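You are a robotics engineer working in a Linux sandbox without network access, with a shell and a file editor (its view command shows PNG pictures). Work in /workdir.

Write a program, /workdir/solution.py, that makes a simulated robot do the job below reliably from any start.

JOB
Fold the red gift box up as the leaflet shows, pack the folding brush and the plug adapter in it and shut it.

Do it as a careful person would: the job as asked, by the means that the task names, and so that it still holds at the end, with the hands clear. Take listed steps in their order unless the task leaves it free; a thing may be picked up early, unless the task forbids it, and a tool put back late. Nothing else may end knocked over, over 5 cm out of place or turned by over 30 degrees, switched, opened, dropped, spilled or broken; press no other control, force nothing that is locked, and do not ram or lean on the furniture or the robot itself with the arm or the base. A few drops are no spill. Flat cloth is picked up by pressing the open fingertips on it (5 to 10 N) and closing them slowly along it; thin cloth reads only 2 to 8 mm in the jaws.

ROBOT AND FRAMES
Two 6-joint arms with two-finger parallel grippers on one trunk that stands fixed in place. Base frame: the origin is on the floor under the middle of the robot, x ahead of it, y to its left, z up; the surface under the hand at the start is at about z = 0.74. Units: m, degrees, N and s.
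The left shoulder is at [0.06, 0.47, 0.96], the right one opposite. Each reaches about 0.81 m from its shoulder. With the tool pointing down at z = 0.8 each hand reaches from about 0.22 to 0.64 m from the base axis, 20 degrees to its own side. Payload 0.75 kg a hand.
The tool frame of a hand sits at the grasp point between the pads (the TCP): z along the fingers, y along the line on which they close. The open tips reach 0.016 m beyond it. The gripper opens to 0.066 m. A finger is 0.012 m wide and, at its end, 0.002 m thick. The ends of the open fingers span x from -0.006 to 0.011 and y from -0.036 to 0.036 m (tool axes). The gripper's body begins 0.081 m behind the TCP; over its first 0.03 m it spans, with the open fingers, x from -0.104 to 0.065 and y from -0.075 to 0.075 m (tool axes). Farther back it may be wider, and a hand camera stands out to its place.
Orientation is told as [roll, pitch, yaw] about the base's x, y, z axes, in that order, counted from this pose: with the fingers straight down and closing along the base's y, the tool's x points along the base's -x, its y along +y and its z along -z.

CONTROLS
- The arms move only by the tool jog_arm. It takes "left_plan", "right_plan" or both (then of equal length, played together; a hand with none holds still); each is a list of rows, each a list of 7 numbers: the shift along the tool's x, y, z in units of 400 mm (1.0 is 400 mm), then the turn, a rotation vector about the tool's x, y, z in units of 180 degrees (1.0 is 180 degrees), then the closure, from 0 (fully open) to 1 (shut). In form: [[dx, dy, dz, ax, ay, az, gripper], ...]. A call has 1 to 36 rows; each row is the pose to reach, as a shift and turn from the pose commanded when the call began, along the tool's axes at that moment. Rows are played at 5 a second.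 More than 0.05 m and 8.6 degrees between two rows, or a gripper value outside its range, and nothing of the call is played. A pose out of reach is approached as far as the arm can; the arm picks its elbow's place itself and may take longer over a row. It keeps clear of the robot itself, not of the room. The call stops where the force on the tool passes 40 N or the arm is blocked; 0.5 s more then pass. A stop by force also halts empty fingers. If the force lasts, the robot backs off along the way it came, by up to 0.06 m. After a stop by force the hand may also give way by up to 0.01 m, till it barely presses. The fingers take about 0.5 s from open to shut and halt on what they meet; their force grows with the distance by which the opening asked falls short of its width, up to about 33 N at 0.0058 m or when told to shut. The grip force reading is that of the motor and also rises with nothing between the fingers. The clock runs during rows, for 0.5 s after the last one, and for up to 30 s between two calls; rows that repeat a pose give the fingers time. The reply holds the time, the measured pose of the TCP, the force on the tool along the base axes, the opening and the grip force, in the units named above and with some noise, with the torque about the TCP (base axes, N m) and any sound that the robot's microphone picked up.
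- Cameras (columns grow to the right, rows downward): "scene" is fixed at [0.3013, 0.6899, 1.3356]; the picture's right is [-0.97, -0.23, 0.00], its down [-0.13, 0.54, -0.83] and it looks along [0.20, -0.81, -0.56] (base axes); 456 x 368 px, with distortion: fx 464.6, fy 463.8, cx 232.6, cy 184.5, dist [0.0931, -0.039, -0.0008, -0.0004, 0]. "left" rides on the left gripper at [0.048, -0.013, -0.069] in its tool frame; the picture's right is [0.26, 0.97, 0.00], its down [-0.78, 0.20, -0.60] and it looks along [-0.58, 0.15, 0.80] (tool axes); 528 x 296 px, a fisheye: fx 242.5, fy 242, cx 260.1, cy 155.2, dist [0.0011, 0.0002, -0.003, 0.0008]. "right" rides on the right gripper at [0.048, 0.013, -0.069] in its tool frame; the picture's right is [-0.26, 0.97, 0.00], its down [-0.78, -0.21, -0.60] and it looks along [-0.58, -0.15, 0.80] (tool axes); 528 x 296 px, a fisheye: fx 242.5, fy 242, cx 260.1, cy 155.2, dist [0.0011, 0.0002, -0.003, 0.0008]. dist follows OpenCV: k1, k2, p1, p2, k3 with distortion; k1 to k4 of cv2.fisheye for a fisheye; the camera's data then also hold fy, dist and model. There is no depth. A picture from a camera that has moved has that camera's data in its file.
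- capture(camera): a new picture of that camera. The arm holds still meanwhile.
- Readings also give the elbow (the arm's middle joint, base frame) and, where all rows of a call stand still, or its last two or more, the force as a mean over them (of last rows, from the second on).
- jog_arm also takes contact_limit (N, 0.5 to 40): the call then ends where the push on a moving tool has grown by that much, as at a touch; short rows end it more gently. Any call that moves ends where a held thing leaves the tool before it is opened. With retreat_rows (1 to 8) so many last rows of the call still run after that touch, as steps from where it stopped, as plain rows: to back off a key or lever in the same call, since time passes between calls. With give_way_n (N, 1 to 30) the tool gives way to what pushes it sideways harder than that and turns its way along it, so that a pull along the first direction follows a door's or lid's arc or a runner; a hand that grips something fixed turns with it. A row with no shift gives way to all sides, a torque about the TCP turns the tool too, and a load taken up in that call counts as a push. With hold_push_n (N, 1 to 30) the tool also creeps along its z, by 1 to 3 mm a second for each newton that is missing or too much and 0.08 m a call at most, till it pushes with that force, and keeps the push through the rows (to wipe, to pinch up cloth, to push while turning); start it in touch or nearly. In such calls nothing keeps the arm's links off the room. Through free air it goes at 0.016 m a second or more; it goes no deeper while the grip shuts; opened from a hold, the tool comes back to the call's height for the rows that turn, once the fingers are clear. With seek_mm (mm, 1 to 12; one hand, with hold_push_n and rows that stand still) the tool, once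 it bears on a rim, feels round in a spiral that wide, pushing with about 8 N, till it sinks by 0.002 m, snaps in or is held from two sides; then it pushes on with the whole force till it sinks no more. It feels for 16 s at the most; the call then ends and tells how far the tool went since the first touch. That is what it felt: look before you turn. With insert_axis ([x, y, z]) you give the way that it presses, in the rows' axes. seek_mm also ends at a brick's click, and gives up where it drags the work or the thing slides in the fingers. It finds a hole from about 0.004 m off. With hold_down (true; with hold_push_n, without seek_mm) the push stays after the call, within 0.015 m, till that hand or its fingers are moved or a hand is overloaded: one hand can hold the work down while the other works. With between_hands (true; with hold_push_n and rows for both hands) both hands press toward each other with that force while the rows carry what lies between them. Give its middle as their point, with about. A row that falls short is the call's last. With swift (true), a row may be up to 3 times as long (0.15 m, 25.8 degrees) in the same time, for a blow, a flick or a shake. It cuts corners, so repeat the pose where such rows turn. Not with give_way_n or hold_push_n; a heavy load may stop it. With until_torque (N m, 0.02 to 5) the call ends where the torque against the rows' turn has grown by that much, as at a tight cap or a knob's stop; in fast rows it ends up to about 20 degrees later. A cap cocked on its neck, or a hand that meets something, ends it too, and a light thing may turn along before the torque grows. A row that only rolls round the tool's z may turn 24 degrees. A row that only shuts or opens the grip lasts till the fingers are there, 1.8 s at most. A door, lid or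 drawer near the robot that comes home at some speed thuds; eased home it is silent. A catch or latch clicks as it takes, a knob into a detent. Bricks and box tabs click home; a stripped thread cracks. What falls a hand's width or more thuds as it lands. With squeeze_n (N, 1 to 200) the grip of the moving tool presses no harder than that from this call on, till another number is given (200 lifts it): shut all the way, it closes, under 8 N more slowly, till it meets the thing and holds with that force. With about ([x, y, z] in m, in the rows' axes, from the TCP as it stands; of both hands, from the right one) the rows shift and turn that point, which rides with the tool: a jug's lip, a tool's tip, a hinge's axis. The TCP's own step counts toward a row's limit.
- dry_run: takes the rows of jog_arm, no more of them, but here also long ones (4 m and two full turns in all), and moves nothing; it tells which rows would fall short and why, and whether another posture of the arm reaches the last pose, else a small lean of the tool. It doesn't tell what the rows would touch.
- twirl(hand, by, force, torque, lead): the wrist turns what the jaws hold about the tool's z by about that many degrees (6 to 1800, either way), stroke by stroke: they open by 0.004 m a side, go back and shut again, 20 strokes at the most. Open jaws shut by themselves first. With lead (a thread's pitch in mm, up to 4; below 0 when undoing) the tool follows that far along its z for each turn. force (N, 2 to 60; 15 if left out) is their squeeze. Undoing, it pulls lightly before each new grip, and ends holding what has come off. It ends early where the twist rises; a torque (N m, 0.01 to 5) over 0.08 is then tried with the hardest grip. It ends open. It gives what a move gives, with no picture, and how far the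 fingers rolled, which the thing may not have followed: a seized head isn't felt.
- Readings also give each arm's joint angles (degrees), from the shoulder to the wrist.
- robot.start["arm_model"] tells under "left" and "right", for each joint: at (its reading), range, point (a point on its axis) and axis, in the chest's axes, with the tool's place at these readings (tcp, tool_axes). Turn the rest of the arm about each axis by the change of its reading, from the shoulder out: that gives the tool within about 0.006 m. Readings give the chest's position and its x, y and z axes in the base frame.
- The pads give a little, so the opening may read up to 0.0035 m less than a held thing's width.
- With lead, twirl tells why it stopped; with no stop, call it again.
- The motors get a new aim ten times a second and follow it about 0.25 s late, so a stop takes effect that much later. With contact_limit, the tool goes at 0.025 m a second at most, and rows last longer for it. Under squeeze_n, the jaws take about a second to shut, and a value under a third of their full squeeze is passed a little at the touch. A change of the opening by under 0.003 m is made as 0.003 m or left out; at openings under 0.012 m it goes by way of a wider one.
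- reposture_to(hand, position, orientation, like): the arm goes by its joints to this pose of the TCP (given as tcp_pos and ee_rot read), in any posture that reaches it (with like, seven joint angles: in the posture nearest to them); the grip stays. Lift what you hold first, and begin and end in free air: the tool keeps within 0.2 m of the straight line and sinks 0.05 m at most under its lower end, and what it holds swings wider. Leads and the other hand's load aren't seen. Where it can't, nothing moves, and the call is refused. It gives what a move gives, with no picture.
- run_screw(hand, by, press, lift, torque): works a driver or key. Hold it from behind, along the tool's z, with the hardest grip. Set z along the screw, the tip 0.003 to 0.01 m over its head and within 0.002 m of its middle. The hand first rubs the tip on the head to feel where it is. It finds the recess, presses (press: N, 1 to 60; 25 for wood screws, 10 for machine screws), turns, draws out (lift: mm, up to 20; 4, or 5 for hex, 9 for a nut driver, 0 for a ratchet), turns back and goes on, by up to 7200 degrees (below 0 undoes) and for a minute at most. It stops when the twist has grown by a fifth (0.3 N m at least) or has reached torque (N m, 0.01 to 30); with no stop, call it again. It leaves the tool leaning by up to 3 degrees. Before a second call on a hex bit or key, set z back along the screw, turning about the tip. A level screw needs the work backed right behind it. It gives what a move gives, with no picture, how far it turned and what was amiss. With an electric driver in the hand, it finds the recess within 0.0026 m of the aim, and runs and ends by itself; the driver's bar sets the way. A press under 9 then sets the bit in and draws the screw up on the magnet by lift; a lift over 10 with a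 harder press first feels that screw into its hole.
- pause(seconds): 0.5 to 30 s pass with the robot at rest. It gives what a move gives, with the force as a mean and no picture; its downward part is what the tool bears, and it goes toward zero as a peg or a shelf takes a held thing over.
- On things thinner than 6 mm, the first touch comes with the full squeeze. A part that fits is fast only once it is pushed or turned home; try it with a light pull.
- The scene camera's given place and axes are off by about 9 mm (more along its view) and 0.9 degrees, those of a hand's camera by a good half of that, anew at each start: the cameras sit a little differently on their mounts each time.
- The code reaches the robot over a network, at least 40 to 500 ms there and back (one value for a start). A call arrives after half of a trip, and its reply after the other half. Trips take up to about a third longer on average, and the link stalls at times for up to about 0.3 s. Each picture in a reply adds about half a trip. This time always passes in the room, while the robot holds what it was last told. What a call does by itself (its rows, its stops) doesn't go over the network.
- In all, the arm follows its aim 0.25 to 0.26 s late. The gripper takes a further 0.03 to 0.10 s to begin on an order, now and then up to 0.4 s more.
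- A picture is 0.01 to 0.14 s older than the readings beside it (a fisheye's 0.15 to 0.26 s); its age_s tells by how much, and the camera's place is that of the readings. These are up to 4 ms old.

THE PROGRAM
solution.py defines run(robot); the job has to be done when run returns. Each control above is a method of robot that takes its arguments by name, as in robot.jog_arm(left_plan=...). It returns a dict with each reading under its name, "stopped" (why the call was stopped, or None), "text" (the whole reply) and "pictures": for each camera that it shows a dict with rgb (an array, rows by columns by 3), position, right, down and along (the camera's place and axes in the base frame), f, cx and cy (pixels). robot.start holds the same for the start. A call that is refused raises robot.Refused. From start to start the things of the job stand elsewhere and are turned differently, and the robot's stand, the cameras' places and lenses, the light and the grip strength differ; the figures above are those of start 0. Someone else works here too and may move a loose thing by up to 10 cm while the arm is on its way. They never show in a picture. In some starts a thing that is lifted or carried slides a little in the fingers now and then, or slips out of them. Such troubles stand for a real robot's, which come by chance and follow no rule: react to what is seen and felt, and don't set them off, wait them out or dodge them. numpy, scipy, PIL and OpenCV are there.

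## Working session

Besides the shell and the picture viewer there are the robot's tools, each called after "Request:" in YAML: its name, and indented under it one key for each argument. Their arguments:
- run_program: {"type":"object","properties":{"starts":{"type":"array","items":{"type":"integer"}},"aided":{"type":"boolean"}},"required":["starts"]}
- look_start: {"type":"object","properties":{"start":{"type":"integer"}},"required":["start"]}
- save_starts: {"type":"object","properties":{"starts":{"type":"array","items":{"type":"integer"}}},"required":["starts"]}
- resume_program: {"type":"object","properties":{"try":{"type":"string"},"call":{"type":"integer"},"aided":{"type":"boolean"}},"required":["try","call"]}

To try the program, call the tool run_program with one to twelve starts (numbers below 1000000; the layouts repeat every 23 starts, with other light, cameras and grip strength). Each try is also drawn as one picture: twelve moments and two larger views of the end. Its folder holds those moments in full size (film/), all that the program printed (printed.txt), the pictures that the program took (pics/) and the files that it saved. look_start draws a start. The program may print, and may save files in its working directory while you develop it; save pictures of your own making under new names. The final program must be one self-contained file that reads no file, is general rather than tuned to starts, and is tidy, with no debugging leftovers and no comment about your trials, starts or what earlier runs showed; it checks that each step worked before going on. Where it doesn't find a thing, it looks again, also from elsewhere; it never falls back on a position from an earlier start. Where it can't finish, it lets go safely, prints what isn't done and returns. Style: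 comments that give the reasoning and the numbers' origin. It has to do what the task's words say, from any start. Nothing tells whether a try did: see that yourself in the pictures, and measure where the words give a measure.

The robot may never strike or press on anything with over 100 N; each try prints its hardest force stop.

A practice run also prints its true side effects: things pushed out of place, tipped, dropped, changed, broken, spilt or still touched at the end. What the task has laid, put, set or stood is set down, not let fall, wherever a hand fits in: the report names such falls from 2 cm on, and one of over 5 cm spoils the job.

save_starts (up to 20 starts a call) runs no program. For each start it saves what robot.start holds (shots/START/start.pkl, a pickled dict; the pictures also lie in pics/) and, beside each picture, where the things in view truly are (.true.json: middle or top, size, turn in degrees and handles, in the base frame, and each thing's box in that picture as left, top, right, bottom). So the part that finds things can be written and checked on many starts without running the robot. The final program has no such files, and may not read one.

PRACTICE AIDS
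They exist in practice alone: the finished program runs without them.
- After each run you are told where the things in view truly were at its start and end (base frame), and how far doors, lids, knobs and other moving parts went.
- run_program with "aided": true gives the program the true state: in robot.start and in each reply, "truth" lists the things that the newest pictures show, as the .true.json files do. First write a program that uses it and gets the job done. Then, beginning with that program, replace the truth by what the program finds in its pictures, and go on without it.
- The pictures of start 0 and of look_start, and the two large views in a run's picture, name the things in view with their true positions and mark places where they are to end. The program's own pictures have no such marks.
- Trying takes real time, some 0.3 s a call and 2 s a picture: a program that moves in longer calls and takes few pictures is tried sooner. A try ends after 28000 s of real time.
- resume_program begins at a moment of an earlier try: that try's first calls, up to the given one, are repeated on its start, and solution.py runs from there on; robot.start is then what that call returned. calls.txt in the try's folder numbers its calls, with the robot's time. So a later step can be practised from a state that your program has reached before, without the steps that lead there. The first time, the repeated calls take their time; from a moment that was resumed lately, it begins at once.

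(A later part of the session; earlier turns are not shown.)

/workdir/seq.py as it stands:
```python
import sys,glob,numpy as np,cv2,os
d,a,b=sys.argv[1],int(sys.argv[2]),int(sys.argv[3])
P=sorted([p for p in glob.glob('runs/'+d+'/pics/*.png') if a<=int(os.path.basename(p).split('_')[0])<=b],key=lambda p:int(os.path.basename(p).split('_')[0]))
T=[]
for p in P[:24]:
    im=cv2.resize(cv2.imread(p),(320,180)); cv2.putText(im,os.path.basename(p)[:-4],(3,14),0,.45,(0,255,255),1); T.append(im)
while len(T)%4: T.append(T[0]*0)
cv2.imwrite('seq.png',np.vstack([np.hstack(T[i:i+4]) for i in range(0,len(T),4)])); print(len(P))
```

View /workdir/seq_a.png

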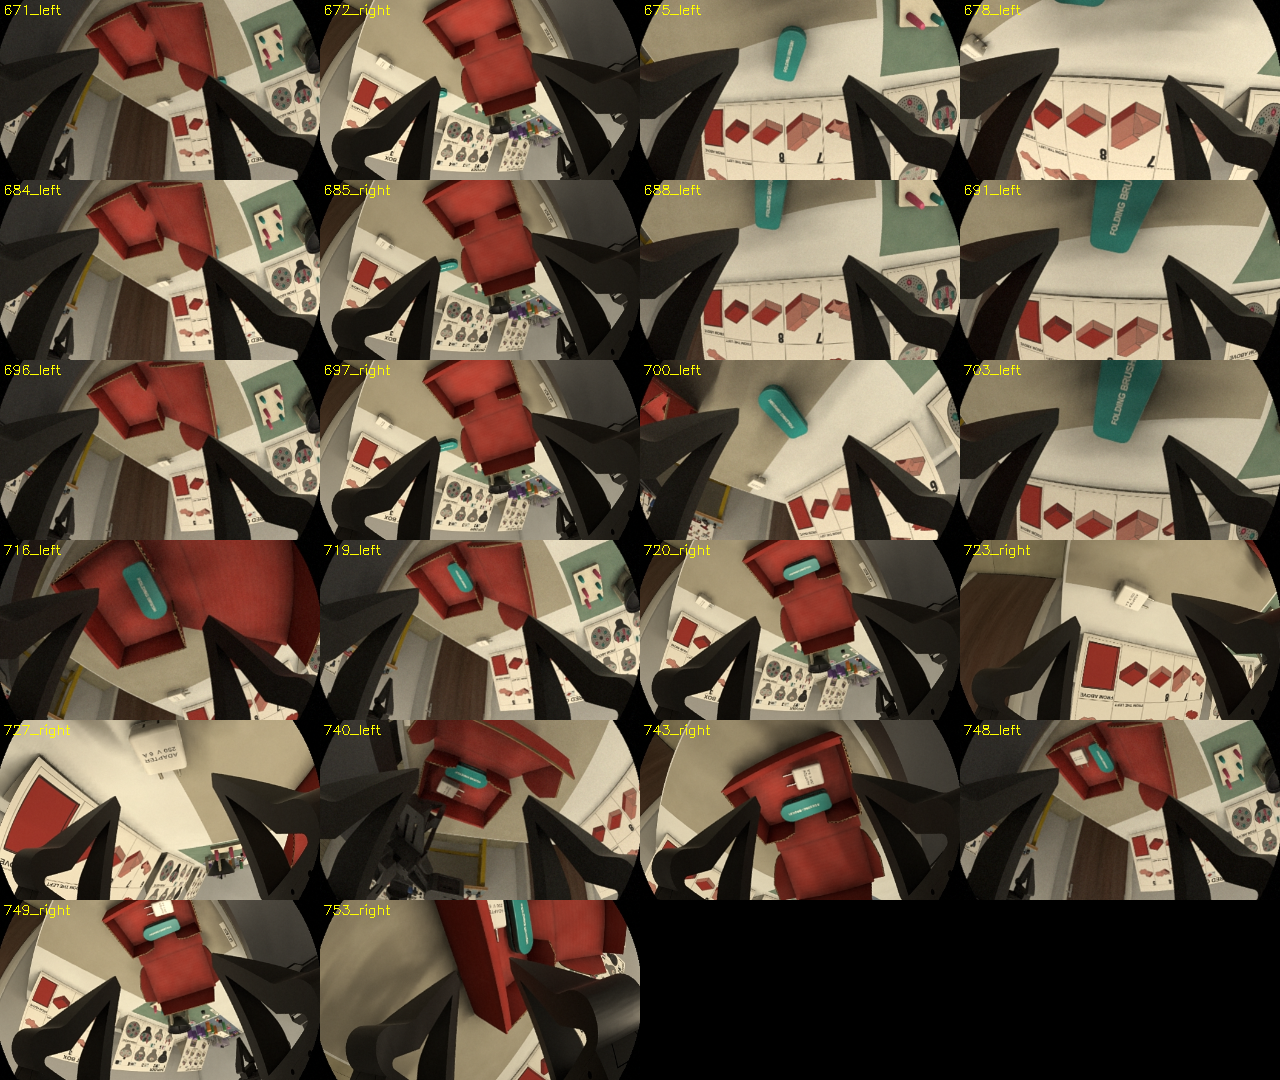

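View /workdir/seq_b.png

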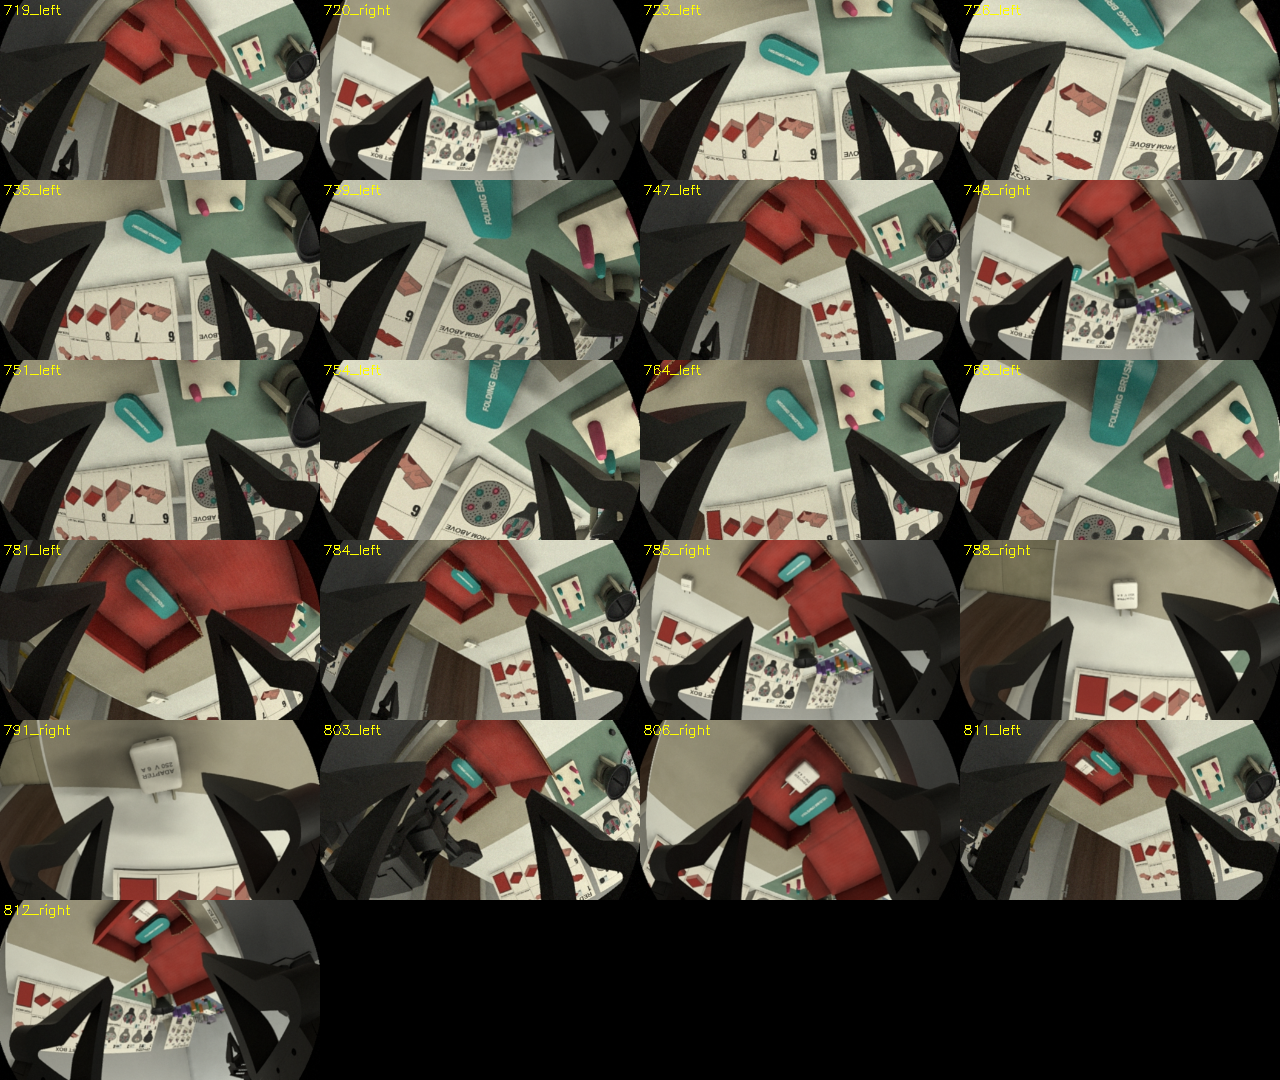

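```bash
cd /workdir && ls runs | tail -25 | tr '\n' ' '; echo; ls runs/113_start119/pics | grep png | awk -F_ '$1>300 && $1<680' | tr '\n' ' '; echo; d=$(ls -d runs/*_start114); echo $d; ls $d/pics | grep png | awk -F_ '$1>640' | tr '\n' ' '; grep -n "did not come to the front" -B45 -A12 src/fold.py | cut -c1-140
```

```text
109_start32 110_start32 111_start100 111_start101 111_start102 111_start103 111_start104 111_start105 111_start106 111_start107 111_start108 111_start109 112_start110 112_start111 112_start112 112_start113 112_start114 112_start115 112_start116 113_start117 113_start118 113_start119 113_start120 113_start121 113_start122 
311_left.png 312_right.png 315_right.png 330_left.png 331_right.png 334_right.png 353_left.png 354_right.png 357_left.png 375_left.png 376_right.png 379_left.png 388_left.png 389_right.png 392_left.png 410_left.png 411_right.png 414_left.png 425_left.png 426_right.png 431_right.png 449_left.png 450_right.png 453_left.png 463_left.png 464_right.png 470_right.png 482_left.png 483_right.png 488_left.png 535_left.png 536_right.png 540_left.png 581_left.png 582_right.png 585_right.png 594_left.png 595_right.png 598_left.png 612_left.png 613_right.png 616_left.png 632_left.png 633_right.png 637_left.png 647_left.png 648_right.png 651_left.png 664_left.png 665_right.png 669_left.png 
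runs/112_start114
641_left.png 642_right.png 646_left.png 662_left.png 663_right.png 668_left.png 684_left.png 685_right.png 688_left.png 701_left.png 702_right.png 705_left.png 732_left.png 733_right.png 736_left.png 740_left.png 745_left.png 746_right.png 749_left.png 752_left.png 761_left.png 764_left.png 779_left.png 782_left.png 783_right.png 786_right.png 789_right.png 794_left.png 795_right.png 798_right.png 801_right.png 810_right.png 813_right.png 827_left.png 830_right.png 835_left.png 836_right.png 840_right.png 860_left.png 861_right.png 864_right.png 874_left.png 875_right.png 879_left.png 897_right.png 920_left.png 921_right.png 925_left.png 931_left.png 932_right.png 247-    A try in vain leaves the inner wall hooked over and its creases too soft to draw the front
248-    wall up; then the outer finger has to push that wall up, and the holder has to stay longer.
249-    """
250-    def entry(spin):
251-        if hooked:
252-            return [hooking(spin, box["front"]) @ move(0, 0, -60), hooking(spin, box["front"])]
253-        return move(0, -10, [30, 0]) @ scooping(spin, start, 4)
254-
255-    box = bench.box
256-    start, hooked = np.clip(box["front"] - 5, 14, 50), box["rim"] + box["inner"] > 60
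257-    keys = ROLL_AGAIN if hooked else ROLL_OVER
258-    ways = [Way(spin, np.array([*entry(spin), *cupping(box, spin, keys)[0], across_front(spin, 9),
259-                                across_front(spin, 30, up=80)]), 64, slice(6), family("front")) for spin in SPINS]
260-    states = [box.but(front=front, rim=rim, inner=inner + 5) for front, rim, inner, *_ in steps(keys[1:4], 2)]
261-    arm, spin, hold = bench.station(ways, holds(states, BASE_PLACES, 10))
262-    bench.hold(bench.other(arm), hold, 18 if hooked else 12)
263-    bench.approach(arm, entry(spin)[0], 64 if hooked else 4)
264-    bench.work(arm, entry(spin)[1])
265-    inward = 7 * hooked * bench.box.pose[:3, 1]
266-    if hooked:
267-        bench.work(arm, hooking(spin, 90), step=0.005, push=inward)
268-    else:
269-        bench.expect(front=rest_angle(58))
270-        bench.work(arm, *scooping(spin, np.linspace(start, 50, 8), 4))
271-        bench.work(arm, scooping(spin, 58, 50), gap=50, hold=2)
272-    for k in range(len(keys) - 1):
273-        bench.expect(**{name: max(box[name], rest_angle(bend)) for name, bend in zip(family("front"), keys[k + 1])})
274-        poses, gaps = cupping(box, spin, np.linspace(keys[k], keys[k + 1], 7)[1:])
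275-        bench.play(arm, arm.ik(bench.box.pose @ poses), gap=gaps, hold=2, push=inward - 3 * (k > 1) * Z)
276-        if k == 2:                # the wall is now between the fingers, and needs the holder's room
277-            bench.leave(bench.other(arm))
278-            bench.park(bench.other(arm))
279-    press_home(bench, arm, spin)
280-
281-
282-def press_home(bench, arm, spin, along=0):
283-    """Shut the fingers on the double wall, which slides the tabs over their slots, and press them in."""
284-    for gap in (30, 25, 20, 16, 12.5):
285-        bench.work(arm, across_front(spin, gap, along), gap=gap, step=0.004, hold=2)
286-    # The tabs scrape over the floor, which takes the whole squeeze; easing it lets the wall slip up the pad.
287-    for _ in range(4):
288-        if bench.grip(arm, bench.box.pose @ across_front(spin, 9, along), 40, least=10) < 11:
289-            break
290-        bench.go(arm, arm.goal, gap=arm.gap + 4, hold=2)
291-    if not 6 < arm.gap < 11:
292:        raise Trouble("the inner wall did not come to the front wall")
293-    bench.expect(inner=rest_angle(108))
294-    for up, force in ((8, 8), (7, 14), (6, 19), (5, 23), (4, 27)):
295-        if bench.clicks < TABS:
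296-            bench.work(arm, across_front(spin, 9, along, up), push=force, step=0.002, hold=3)
297-    if bench.clicks:
298-        bench.expect(front=90, rim=82, inner=98)
299-    bench.work(arm, across_front(spin, 9, along), hold=2)
300-    bench.release(arm, 26)
301-    bench.leave(arm, move(0, 0, 75) @ arm.goal)
302-
303-
304-def press_tabs(bench, _):
```

```bash
cd /workdir && python seq.py 113_start119 463 598 && cp seq.png seq_a.png && python seq.py 112_start114 732 836 && cp seq.png seq_b.png
```

```text
15
25
```

View /workdir/seq_a.png

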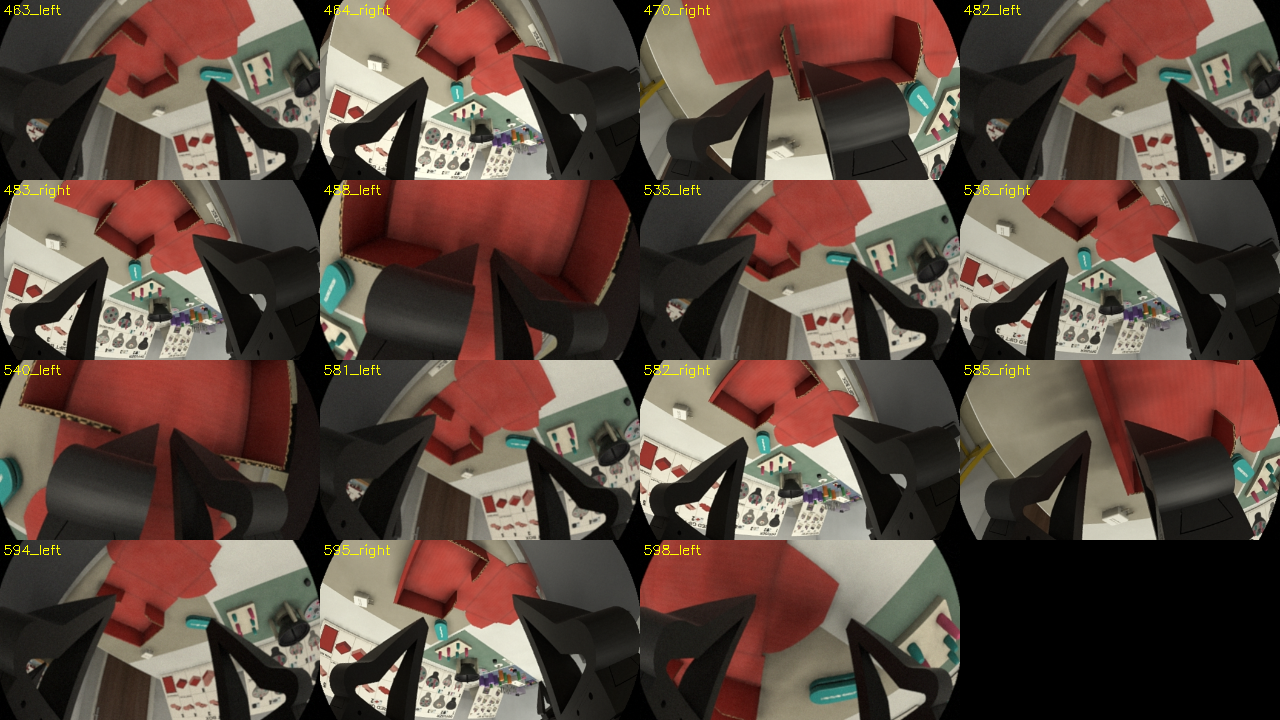

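View /workdir/seq_b.png

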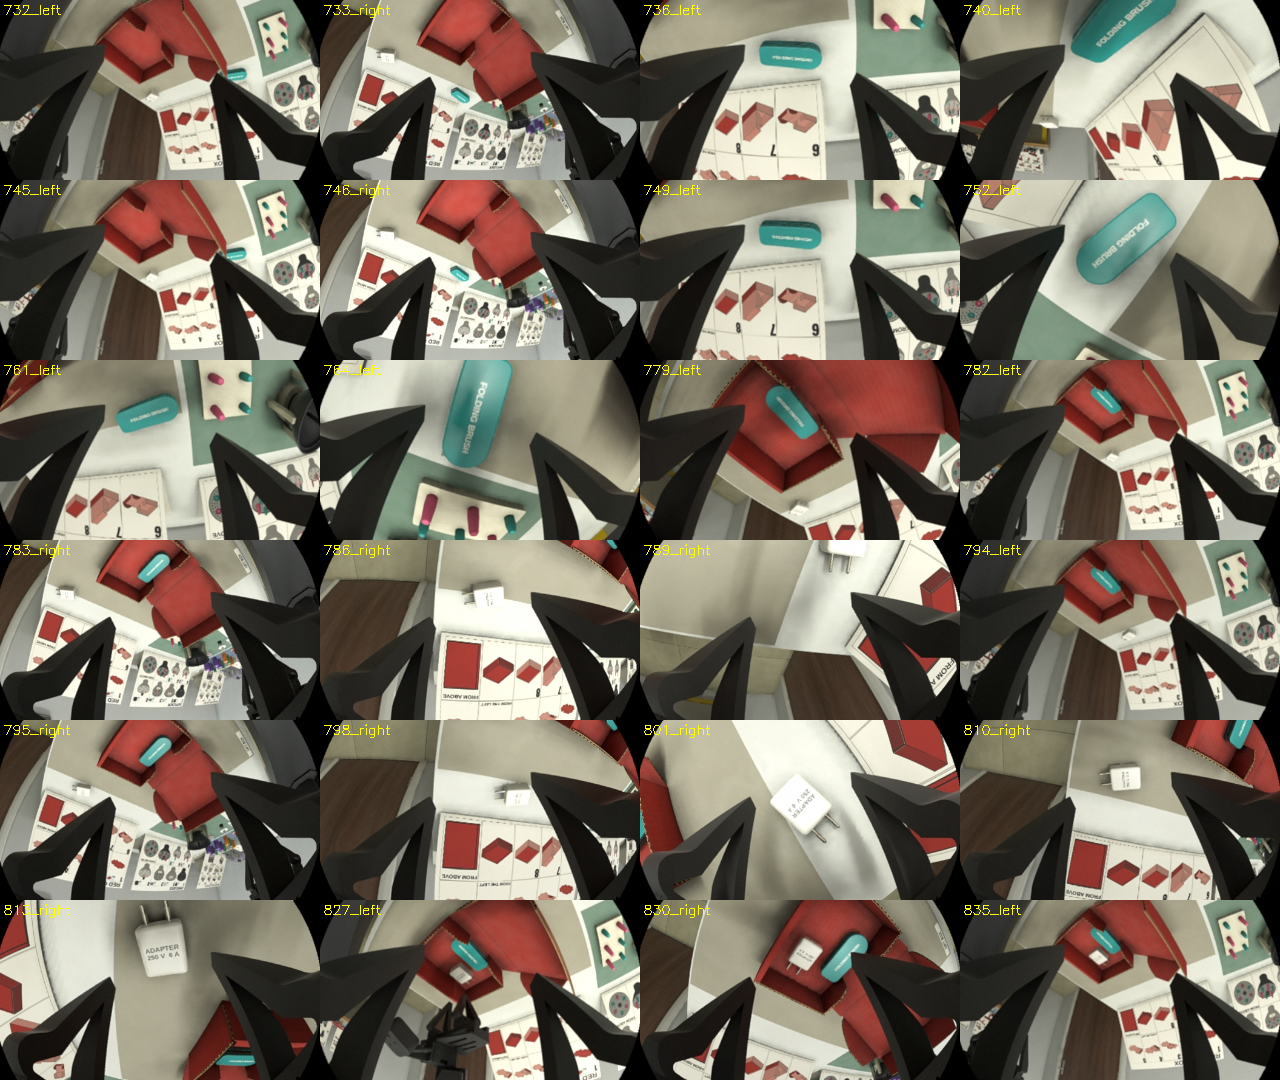

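Request:
run_program:
  starts: [230000,460001,690002,920003,23004,46005,69006,92007,2308,4609,6910,9211]

```text
start 230000: the program ran to its end; ended at 1627 s after 865 calls; force stops 0; side effects: none; picture: runs/114_start230000/film.png
truly, at the start (base frame, m): red gift box middle [0.3, -0.108, 0.741], turned -17.0 degrees; folding brush middle [0.602, 0.066, 0.75], turned 158.0 degrees; red gift box inside top [0.3, -0.107, 0.743], turned -17.0 degrees; plug adapter middle [0.5, -0.222, 0.751], turned -4.0 degrees; red gift box lid middle [0.353, 0.069, 0.741], turned to -0.0 degrees (shut 90.0, open 0.0); red gift box back wall middle [0.327, -0.017, 0.741], turned to -0.0 degrees (shut 90.0, open 0.0); red gift box right lid wing middle [0.457, 0.041, 0.741], turned to 0.0 degrees (shut 90.0, open 0.0); red gift box lid flap middle [0.377, 0.151, 0.741], turned to -0.0 degrees (shut 90.0, open 0.0); red gift box left lid wing middle [0.25, 0.103, 0.741], turned to 0.0 degrees (shut 90.0, open 0.0); red gift box right back ear middle [0.441, -0.054, 0.741], turned to 0.0 degrees (shut 90.0, open 0.0); red gift box left back ear middle [0.211, 0.015, 0.741], turned to 0.0 degrees (shut 90.0, open 0.0); red gift box right front ear middle [0.388, -0.231, 0.741], turned to -0.0 degrees (shut 90.0, open 0.0); short finger middle [0.465, 0.195, 0.76], turned -90.0 degrees; red gift box right side middle [0.415, -0.143, 0.741], turned to -0.0 degrees (shut 90.0, open 0.0); red gift box wall top middle [0.263, -0.23, 0.741], turned to -0.0 degrees (shut 90.0, open 0.0); red gift box front wall middle [0.273, -0.2, 0.741], turned to -0.0 degrees (shut 90.0, open 0.0)
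truly, at the end (base frame, m): red gift box right back ear middle [0.337, 0.124, 0.77], turned to 89.5 degrees (shut 90.0, open 0.0); red gift box left lid wing middle [0.371, -0.034, 0.777], turned to 88.2 degrees (shut 90.0, open 0.0); red gift box right lid wing middle [0.4, 0.139, 0.777], turned to 88.2 degrees (shut 90.0, open 0.0); red gift box left side middle [0.375, -0.038, 0.77], turned to 89.6 degrees (shut 90.0, open 0.0); red gift box lid middle [0.383, 0.053, 0.798], turned to 92.8 degrees (shut 90.0, open 0.0); red gift box left back ear middle [0.317, 0.001, 0.77], turned to 89.5 degrees (shut 90.0, open 0.0); red gift box back wall middle [0.323, 0.063, 0.77], turned to 87.8 degrees (shut 90.0, open 0.0); red gift box right side middle [0.404, 0.143, 0.77], turned to 89.5 degrees (shut 90.0, open 0.0); red gift box wall top middle [0.452, 0.042, 0.799], turned to 81.3 degrees (shut 90.0, open 0.0); short finger middle [0.465, 0.195, 0.76], turned -90.0 degrees; long finger middle [0.465, 0.245, 0.766], turned -90.0 degrees; red gift box lid flap middle [0.444, 0.043, 0.773], turned to 87.0 degrees (shut 90.0, open 0.0); red gift box inner wall middle [0.448, 0.043, 0.771], turned to 97.9 degrees (shut 90.0, open 0.0); red gift box front wall middle [0.455, 0.041, 0.77], turned to 89.6 degrees (shut 90.0, open 0.0); long finger middle [0.515, 0.195, 0.766], turned -90.0 degrees; short finger middle [0.515, 0.245, 0.76], turned -90.0 degrees
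truly, parts that move: red gift box lid turns from 90 (shut) to 0 (open) degrees: -0 at the start, -1.9 to 92.8 on the way, 92.8 at the end; red gift box back wall turns from 90 (shut) to 0 (open) degrees: -0 at the start, -1.2 to 90.4 on the way, 87.8 at the end; red gift box right lid wing turns from 90 (shut) to 0 (open) degrees: 0 at the start, 0 to 124.4 on the way, 88.2 at the end; red gift box lid flap turns from 90 (shut) to 0 (open) degrees: -0 at the start, -4.3 to 110.3 on the way, 87 at the end; red gift box left lid wing turns from 90 (shut) to 0 (open) degrees: 0 at the start, 0 to 135.7 on the way, 88.2 at the end; red gift box right back ear turns from 90 (shut) to 0 (open) degrees: 0 at the start, -38.3 to 147.2 on the way, 89.5 at the end; red gift box left back ear turns from 90 (shut) to 0 (open) degrees: 0 at the start, -27.9 to 148 on the way, 89.5 at the end; red gift box right front ear turns from 90 (shut) to 0 (open) degrees: -0 at the start, -38 to 148.7 on the way, 89.6 at the end
The box is folded, packed and shut.

start 460001: the program ran to its end; ended at 1528 s after 835 calls; force stops 0; side effects: none; picture: runs/114_start460001/film.png
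truly, at the start (base frame, m): red gift box middle [0.361, -0.077, 0.741], turned -28.0 degrees; folding brush middle [0.572, -0.182, 0.75], turned -164.0 degrees; red gift box inside top [0.362, -0.075, 0.743], turned -28.0 degrees; plug adapter middle [0.655, 0.159, 0.751], turned -44.0 degrees; red gift box wall top middle [0.302, -0.189, 0.741], turned to -0.0 degrees (shut 90.0, open 0.0); red gift box inner wall middle [0.287, -0.217, 0.741], turned to -0.0 degrees (shut 90.0, open 0.0); red gift box right front ear middle [0.424, -0.214, 0.741], turned to -0.0 degrees (shut 90.0, open 0.0); red gift box front wall middle [0.316, -0.161, 0.741], turned to -0.0 degrees (shut 90.0, open 0.0); lamp lens middle [0.487, 0.735, 0.753], turned -90.0 degrees; heat dial middle [0.487, 0.796, 0.748], turned -50.0 degrees; red gift box right side middle [0.467, -0.133, 0.741], turned to -0.0 degrees (shut 90.0, open 0.0); air baffle middle [0.52, 0.635, 0.752], turned -90.0 degrees; medium roller middle [0.559, 0.734, 0.771], turned -90.0 degrees; small roller middle [0.487, 0.859, 0.771], turned -90.0 degrees; center button middle [0.5, 0.555, 0.749], turned -90.0 degrees; small roller middle [0.559, 0.796, 0.771], turned -90.0 degrees
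truly, at the end (base frame, m): red gift box right back ear middle [0.334, 0.102, 0.77], turned to 89.5 degrees (shut 90.0, open 0.0); red gift box left lid wing middle [0.37, -0.055, 0.777], turned to 88.2 degrees (shut 90.0, open 0.0); red gift box left back ear middle [0.315, -0.021, 0.77], turned to 89.5 degrees (shut 90.0, open 0.0); red gift box right lid wing middle [0.396, 0.118, 0.777], turned to 88.2 degrees (shut 90.0, open 0.0); red gift box left side middle [0.374, -0.06, 0.77], turned to 89.5 degrees (shut 90.0, open 0.0); red gift box lid middle [0.38, 0.032, 0.798], turned to 93.0 degrees (shut 90.0, open 0.0); red gift box right side middle [0.401, 0.122, 0.77], turned to 89.5 degrees (shut 90.0, open 0.0); red gift box back wall middle [0.32, 0.041, 0.77], turned to 87.8 degrees (shut 90.0, open 0.0); red gift box wall top middle [0.45, 0.021, 0.799], turned to 81.8 degrees (shut 90.0, open 0.0); red gift box lid flap middle [0.442, 0.023, 0.773], turned to 86.9 degrees (shut 90.0, open 0.0); red gift box inner wall middle [0.446, 0.022, 0.771], turned to 97.4 degrees (shut 90.0, open 0.0); red gift box front wall middle [0.453, 0.021, 0.77], turned to 89.6 degrees (shut 90.0, open 0.0); short finger middle [0.515, 0.295, 0.76], turned -90.0 degrees; long finger middle [0.515, 0.345, 0.766], turned -90.0 degrees; long finger middle [0.565, 0.295, 0.766], turned -90.0 degrees; short finger middle [0.565, 0.345, 0.76], turned -90.0 degrees
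truly, parts that move: red gift box wall top turns from 90 (shut) to 0 (open) degrees: -0 at the start, -0.2 to 98.4 on the way, 81.8 at the end; red gift box inner wall turns from 90 (shut) to 0 (open) degrees: -0 at the start, -0 to 109.5 on the way, 97.4 at the end; red gift box right front ear turns from 90 (shut) to 0 (open) degrees: -0 at the start, -34.1 to 150.7 on the way, 89.6 at the end; red gift box front wall turns from 90 (shut) to 0 (open) degrees: -0 at the start, -0.5 to 90.5 on the way, 89.6 at the end; red gift box right side turns from 90 (shut) to 0 (open) degrees: -0 at the start, -0 to 150.3 on the way, 89.5 at the end; red gift box left front ear turns from 90 (shut) to 0 (open) degrees: -0 at the start, -34.4 to 150.4 on the way, 89.6 at the end; red gift box left side turns from 90 (shut) to 0 (open) degrees: -0 at the start, -0 to 150.4 on the way, 89.5 at the end; red gift box back wall turns from 90 (shut) to 0 (open) degrees: -0 at the start, -1.2 to 90.4 on the way, 87.8 at the end
The box is folded, packed and shut.

start 690002: the program ran to its end; ended at 1434 s after 787 calls; force stops 0; side effects: none; picture: runs/114_start690002/film.png
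truly, at the start (base frame, m): red gift box middle [0.346, -0.166, 0.741], turned -4.0 degrees; folding brush middle [0.568, -0.027, 0.75], turned -128.0 degrees; red gift box inside top [0.346, -0.165, 0.743], turned -4.0 degrees; plug adapter middle [0.557, -0.259, 0.751], turned 29.0 degrees; red gift box lid middle [0.358, 0.019, 0.741], turned to -0.0 degrees (shut 90.0, open 0.0); red gift box lid flap middle [0.363, 0.104, 0.741], turned to -0.0 degrees (shut 90.0, open 0.0); red gift box left lid wing middle [0.25, 0.028, 0.741], turned to 0.0 degrees (shut 90.0, open 0.0); red gift box right lid wing middle [0.465, 0.015, 0.741], turned to 0.0 degrees (shut 90.0, open 0.0); red gift box back wall middle [0.352, -0.071, 0.741], turned to -0.0 degrees (shut 90.0, open 0.0); red gift box right front ear middle [0.46, -0.266, 0.741], turned to -0.0 degrees (shut 90.0, open 0.0); short finger middle [0.465, 0.195, 0.76], turned -90.0 degrees; red gift box wall top middle [0.338, -0.293, 0.741], turned to -0.0 degrees (shut 90.0, open 0.0); red gift box inner wall middle [0.336, -0.325, 0.741], turned to -0.0 degrees (shut 90.0, open 0.0); red gift box front wall middle [0.34, -0.261, 0.741], turned to -0.0 degrees (shut 90.0, open 0.0); red gift box left back ear middle [0.232, -0.066, 0.741], turned to 0.0 degrees (shut 90.0, open 0.0); long finger middle [0.515, 0.195, 0.766], turned -90.0 degrees
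truly, at the end (base frame, m): red gift box right back ear middle [0.335, 0.126, 0.77], turned to 89.5 degrees (shut 90.0, open 0.0); red gift box left lid wing middle [0.373, -0.031, 0.777], turned to 88.2 degrees (shut 90.0, open 0.0); red gift box left side middle [0.376, -0.035, 0.77], turned to 89.6 degrees (shut 90.0, open 0.0); red gift box right lid wing middle [0.397, 0.143, 0.777], turned to 88.2 degrees (shut 90.0, open 0.0); red gift box left back ear middle [0.317, 0.002, 0.77], turned to 89.5 degrees (shut 90.0, open 0.0); red gift box lid middle [0.382, 0.056, 0.798], turned to 92.4 degrees (shut 90.0, open 0.0); red gift box right side middle [0.402, 0.146, 0.77], turned to 89.8 degrees (shut 90.0, open 0.0); red gift box back wall middle [0.322, 0.065, 0.77], turned to 87.8 degrees (shut 90.0, open 0.0); red gift box wall top middle [0.452, 0.046, 0.799], turned to 80.5 degrees (shut 90.0, open 0.0); short finger middle [0.465, 0.195, 0.76], turned -90.0 degrees; long finger middle [0.465, 0.245, 0.766], turned -90.0 degrees; red gift box inner wall middle [0.448, 0.047, 0.772], turned to 98.7 degrees (shut 90.0, open 0.0); red gift box front wall middle [0.455, 0.046, 0.77], turned to 89.6 degrees (shut 90.0, open 0.0); long finger middle [0.515, 0.195, 0.766], turned -90.0 degrees; short finger middle [0.515, 0.245, 0.76], turned -90.0 degrees; long finger middle [0.565, 0.195, 0.766], turned -90.0 degrees
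truly, parts that move: red gift box lid turns from 90 (shut) to 0 (open) degrees: -0 at the start, -1.4 to 92.4 on the way, 92.4 at the end; red gift box lid flap turns from 90 (shut) to 0 (open) degrees: -0 at the start, -5.2 to 114.2 on the way, 87.4 at the end; red gift box left lid wing turns from 90 (shut) to 0 (open) degrees: 0 at the start, 0 to 124.6 on the way, 88.2 at the end; red gift box right lid wing turns from 90 (shut) to 0 (open) degrees: 0 at the start, 0 to 136.6 on the way, 88.2 at the end; red gift box back wall turns from 90 (shut) to 0 (open) degrees: -0 at the start, -1.2 to 90.4 on the way, 87.8 at the end; red gift box right front ear turns from 90 (shut) to 0 (open) degrees: -0 at the start, -29.2 to 151.3 on the way, 89.6 at the end; red gift box wall top turns from 90 (shut) to 0 (open) degrees: -0 at the start, -0 to 98.4 on the way, 80.5 at the end; red gift box inner wall turns from 90 (shut) to 0 (open) degrees: -0 at the start, -0 to 109.4 on the way, 98.7 at the end
The box is folded, packed and shut.

start 920003: the program ran to its end; ended at 1451 s after 772 calls; force stops 0; side effects: none; picture: runs/114_start920003/film.png
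truly, at the start (base frame, m): red gift box middle [0.337, -0.035, 0.741], turned -11.0 degrees; folding brush middle [0.621, 0.116, 0.75], turned 104.0 degrees; red gift box inside top [0.337, -0.033, 0.743], turned -11.0 degrees; plug adapter middle [0.577, -0.158, 0.751], turned 73.0 degrees; red gift box lid middle [0.372, 0.147, 0.741], turned to -0.0 degrees (shut 90.0, open 0.0); red gift box lid flap middle [0.389, 0.23, 0.741], turned to -0.0 degrees (shut 90.0, open 0.0); red gift box right front ear middle [0.437, -0.149, 0.741], turned to -0.0 degrees (shut 90.0, open 0.0); red gift box left lid wing middle [0.267, 0.17, 0.741], turned to 0.0 degrees (shut 90.0, open 0.0); red gift box inner wall middle [0.306, -0.191, 0.741], turned to -0.0 degrees (shut 90.0, open 0.0); short finger middle [0.515, 0.245, 0.76], turned -90.0 degrees; red gift box right lid wing middle [0.479, 0.129, 0.741], turned to 0.0 degrees (shut 90.0, open 0.0); red gift box wall top middle [0.312, -0.16, 0.741], turned to -0.0 degrees (shut 90.0, open 0.0); red gift box back wall middle [0.355, 0.058, 0.741], turned to -0.0 degrees (shut 90.0, open 0.0); long finger middle [0.515, 0.295, 0.766], turned -90.0 degrees; red gift box front wall middle [0.318, -0.129, 0.741], turned to -0.0 degrees (shut 90.0, open 0.0); long finger middle [0.565, 0.245, 0.766], turned -90.0 degrees
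truly, at the end (base frame, m): red gift box right back ear middle [0.343, 0.119, 0.77], turned to 89.5 degrees (shut 90.0, open 0.0); red gift box left lid wing middle [0.377, -0.039, 0.778], turned to 88.2 degrees (shut 90.0, open 0.0); red gift box right lid wing middle [0.406, 0.134, 0.778], turned to 88.1 degrees (shut 90.0, open 0.0); red gift box left side middle [0.38, -0.043, 0.77], turned to 89.9 degrees (shut 90.0, open 0.0); red gift box left back ear middle [0.323, -0.003, 0.77], turned to 89.5 degrees (shut 90.0, open 0.0); red gift box lid middle [0.388, 0.048, 0.799], turned to 92.0 degrees (shut 90.0, open 0.0); red gift box back wall middle [0.329, 0.058, 0.77], turned to 87.7 degrees (shut 90.0, open 0.0); red gift box right side middle [0.411, 0.138, 0.77], turned to 89.5 degrees (shut 90.0, open 0.0); red gift box wall top middle [0.458, 0.037, 0.799], turned to 82.1 degrees (shut 90.0, open 0.0); red gift box lid flap middle [0.45, 0.038, 0.775], turned to 87.8 degrees (shut 90.0, open 0.0); red gift box inner wall middle [0.454, 0.037, 0.771], turned to 97.1 degrees (shut 90.0, open 0.0); red gift box front wall middle [0.461, 0.036, 0.77], turned to 89.6 degrees (shut 90.0, open 0.0); short finger middle [0.515, 0.245, 0.76], turned -90.0 degrees; long finger middle [0.515, 0.295, 0.766], turned -90.0 degrees; long finger middle [0.565, 0.245, 0.766], turned -90.0 degrees; short finger middle [0.565, 0.295, 0.76], turned -90.0 degrees
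truly, parts that move: red gift box lid turns from 90 (shut) to 0 (open) degrees: -0 at the start, -1.8 to 92 on the way, 92 at the end; red gift box lid flap turns from 90 (shut) to 0 (open) degrees: -0 at the start, -4.3 to 108.9 on the way, 87.8 at the end; red gift box right front ear turns from 90 (shut) to 0 (open) degrees: -0 at the start, -22.3 to 150.5 on the way, 89.6 at the end; red gift box left lid wing turns from 90 (shut) to 0 (open) degrees: 0 at the start, 0 to 124.1 on the way, 88.2 at the end; red gift box inner wall turns from 90 (shut) to 0 (open) degrees: -0 at the start, -0 to 109.9 on the way, 97.1 at the end; red gift box right lid wing turns from 90 (shut) to 0 (open) degrees: 0 at the start, 0 to 126.4 on the way, 88.1 at the end; red gift box wall top turns from 90 (shut) to 0 (open) degrees: -0 at the start, -0.1 to 98.5 on the way, 82.1 at the end; red gift box back wall turns from 90 (shut) to 0 (open) degrees: -0 at the start, -1.8 to 90.4 on the way, 87.7 at the end
The box is folded, packed and shut.

start 23004: the program ran to its end; ended at 1674 s after 914 calls; force stops 0; side effects: none; picture: runs/114_start23004/film.png
truly, at the start (base frame, m): red gift box middle [0.329, -0.018, 0.741], turned 37.0 degrees; folding brush middle [0.5, 0.196, 0.75], turned -130.0 degrees; red gift box inside top [0.328, -0.016, 0.743], turned 37.0 degrees; plug adapter middle [0.566, -0.064, 0.751], turned 23.0 degrees; red gift box right back ear middle [0.368, 0.129, 0.741], turned to 0.0 degrees (shut 90.0, open 0.0); red gift box right lid wing middle [0.301, 0.198, 0.741], turned to 0.0 degrees (shut 90.0, open 0.0); red gift box right side middle [0.424, 0.055, 0.741], turned to -0.0 degrees (shut 90.0, open 0.0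); red gift box back wall middle [0.271, 0.058, 0.741], turned to -0.0 degrees (shut 90.0, open 0.0); short finger middle [0.515, 0.295, 0.76], turned -90.0 degrees; red gift box lid middle [0.217, 0.13, 0.741], turned to -0.0 degrees (shut 90.0, open 0.0); red gift box front wall middle [0.386, -0.093, 0.741], turned to -0.0 degrees (shut 90.0, open 0.0); red gift box wall top middle [0.406, -0.119, 0.741], turned to -0.0 degrees (shut 90.0, open 0.0); long finger middle [0.515, 0.345, 0.766], turned -90.0 degrees; long finger middle [0.565, 0.295, 0.766], turned -90.0 degrees; red gift box left front ear middle [0.289, -0.164, 0.741], turned to -0.0 degrees (shut 90.0, open 0.0); red gift box inner wall middle [0.425, -0.144, 0.741], turned to -0.0 degrees (shut 90.0, open 0.0)
truly, at the end (base frame, m): red gift box right back ear middle [0.371, 0.124, 0.77], turned to 89.5 degrees (shut 90.0, open 0.0); red gift box left lid wing middle [0.399, -0.035, 0.776], turned to 88.2 degrees (shut 90.0, open 0.0); red gift box left side middle [0.403, -0.04, 0.77], turned to 89.5 degrees (shut 90.0, open 0.0); red gift box left back ear middle [0.347, 0.002, 0.77], turned to 89.5 degrees (shut 90.0, open 0.0); red gift box lid middle [0.414, 0.052, 0.797], turned to 93.7 degrees (shut 90.0, open 0.0); red gift box right lid wing middle [0.434, 0.137, 0.776], turned to 88.2 degrees (shut 90.0, open 0.0); red gift box back wall middle [0.355, 0.064, 0.77], turned to 87.9 degrees (shut 90.0, open 0.0); red gift box right side middle [0.439, 0.14, 0.77], turned to 89.6 degrees (shut 90.0, open 0.0); red gift box wall top middle [0.483, 0.038, 0.799], turned to 81.6 degrees (shut 90.0, open 0.0); red gift box inner wall middle [0.48, 0.039, 0.771], turned to 97.6 degrees (shut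 90.0, open 0.0); red gift box front wall middle [0.487, 0.037, 0.77], turned to 89.6 degrees (shut 90.0, open 0.0); short finger middle [0.515, 0.295, 0.76], turned -90.0 degrees; long finger middle [0.515, 0.345, 0.766], turned -90.0 degrees; long finger middle [0.565, 0.295, 0.766], turned -90.0 degrees; short finger middle [0.565, 0.345, 0.76], turned -90.0 degrees; long finger middle [0.615, 0.295, 0.766], turned -90.0 degrees
truly, parts that move: red gift box right back ear turns from 90 (shut) to 0 (open) degrees: 0 at the start, -32.1 to 148.9 on the way, 89.5 at the end; red gift box right lid wing turns from 90 (shut) to 0 (open) degrees: 0 at the start, 0 to 124.2 on the way, 88.2 at the end; red gift box right side turns from 90 (shut) to 0 (open) degrees: -0 at the start, -0 to 149.7 on the way, 89.6 at the end; red gift box back wall turns from 90 (shut) to 0 (open) degrees: -0 at the start, -1.3 to 90.4 on the way, 87.9 at the end; red gift box lid turns from 90 (shut) to 0 (open) degrees: -0 at the start, -1.7 to 93.7 on the way, 93.7 at the end; red gift box front wall turns from 90 (shut) to 0 (open) degrees: -0 at the start, -0.2 to 90.5 on the way, 89.6 at the end; red gift box wall top turns from 90 (shut) to 0 (open) degrees: -0 at the start, -0.2 to 98.4 on the way, 81.6 at the end; red gift box left front ear turns from 90 (shut) to 0 (open) degrees: -0 at the start, -30.9 to 149.9 on the way, 89.6 at the end
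Starting the step over: the plug adapter is not where it was.
The box is folded, packed and shut.

start 46005: the program ran to its end; ended at 1675 s after 828 calls; force stops 0; side effects: none; picture: runs/114_start46005/film.png
truly, at the start (base frame, m): red gift box middle [0.402, 0.045, 0.741], turned 35.0 degrees; folding brush middle [0.682, 0.152, 0.75], turned -130.0 degrees; red gift box inside top [0.401, 0.046, 0.743], turned 35.0 degrees; plug adapter middle [0.596, -0.168, 0.751], turned -72.0 degrees; red gift box left front ear middle [0.357, -0.1, 0.741], turned to -0.0 degrees (shut 90.0, open 0.0); red gift box inner wall middle [0.493, -0.085, 0.741], turned to -0.0 degrees (shut 90.0, open 0.0); red gift box wall top middle [0.475, -0.059, 0.741], turned to -0.0 degrees (shut 90.0, open 0.0); red gift box front wall middle [0.457, -0.033, 0.741], turned to -0.0 degrees (shut 90.0, open 0.0); red gift box left side middle [0.304, -0.025, 0.741], turned to -0.0 degrees (shut 90.0, open 0.0); small roller middle [0.487, 0.809, 0.771], turned -90.0 degrees; lamp lens middle [0.487, 0.685, 0.753], turned -90.0 degrees; heat dial middle [0.487, 0.746, 0.748], turned -50.0 degrees; red gift box left back ear middle [0.25, 0.051, 0.741], turned to 0.0 degrees (shut 90.0, open 0.0); small roller middle [0.559, 0.746, 0.771], turned -90.0 degrees; pin tub middle [0.477, 0.892, 0.757], turned -90.0 degrees; medium roller middle [0.559, 0.684, 0.771], turned -90.0 degrees
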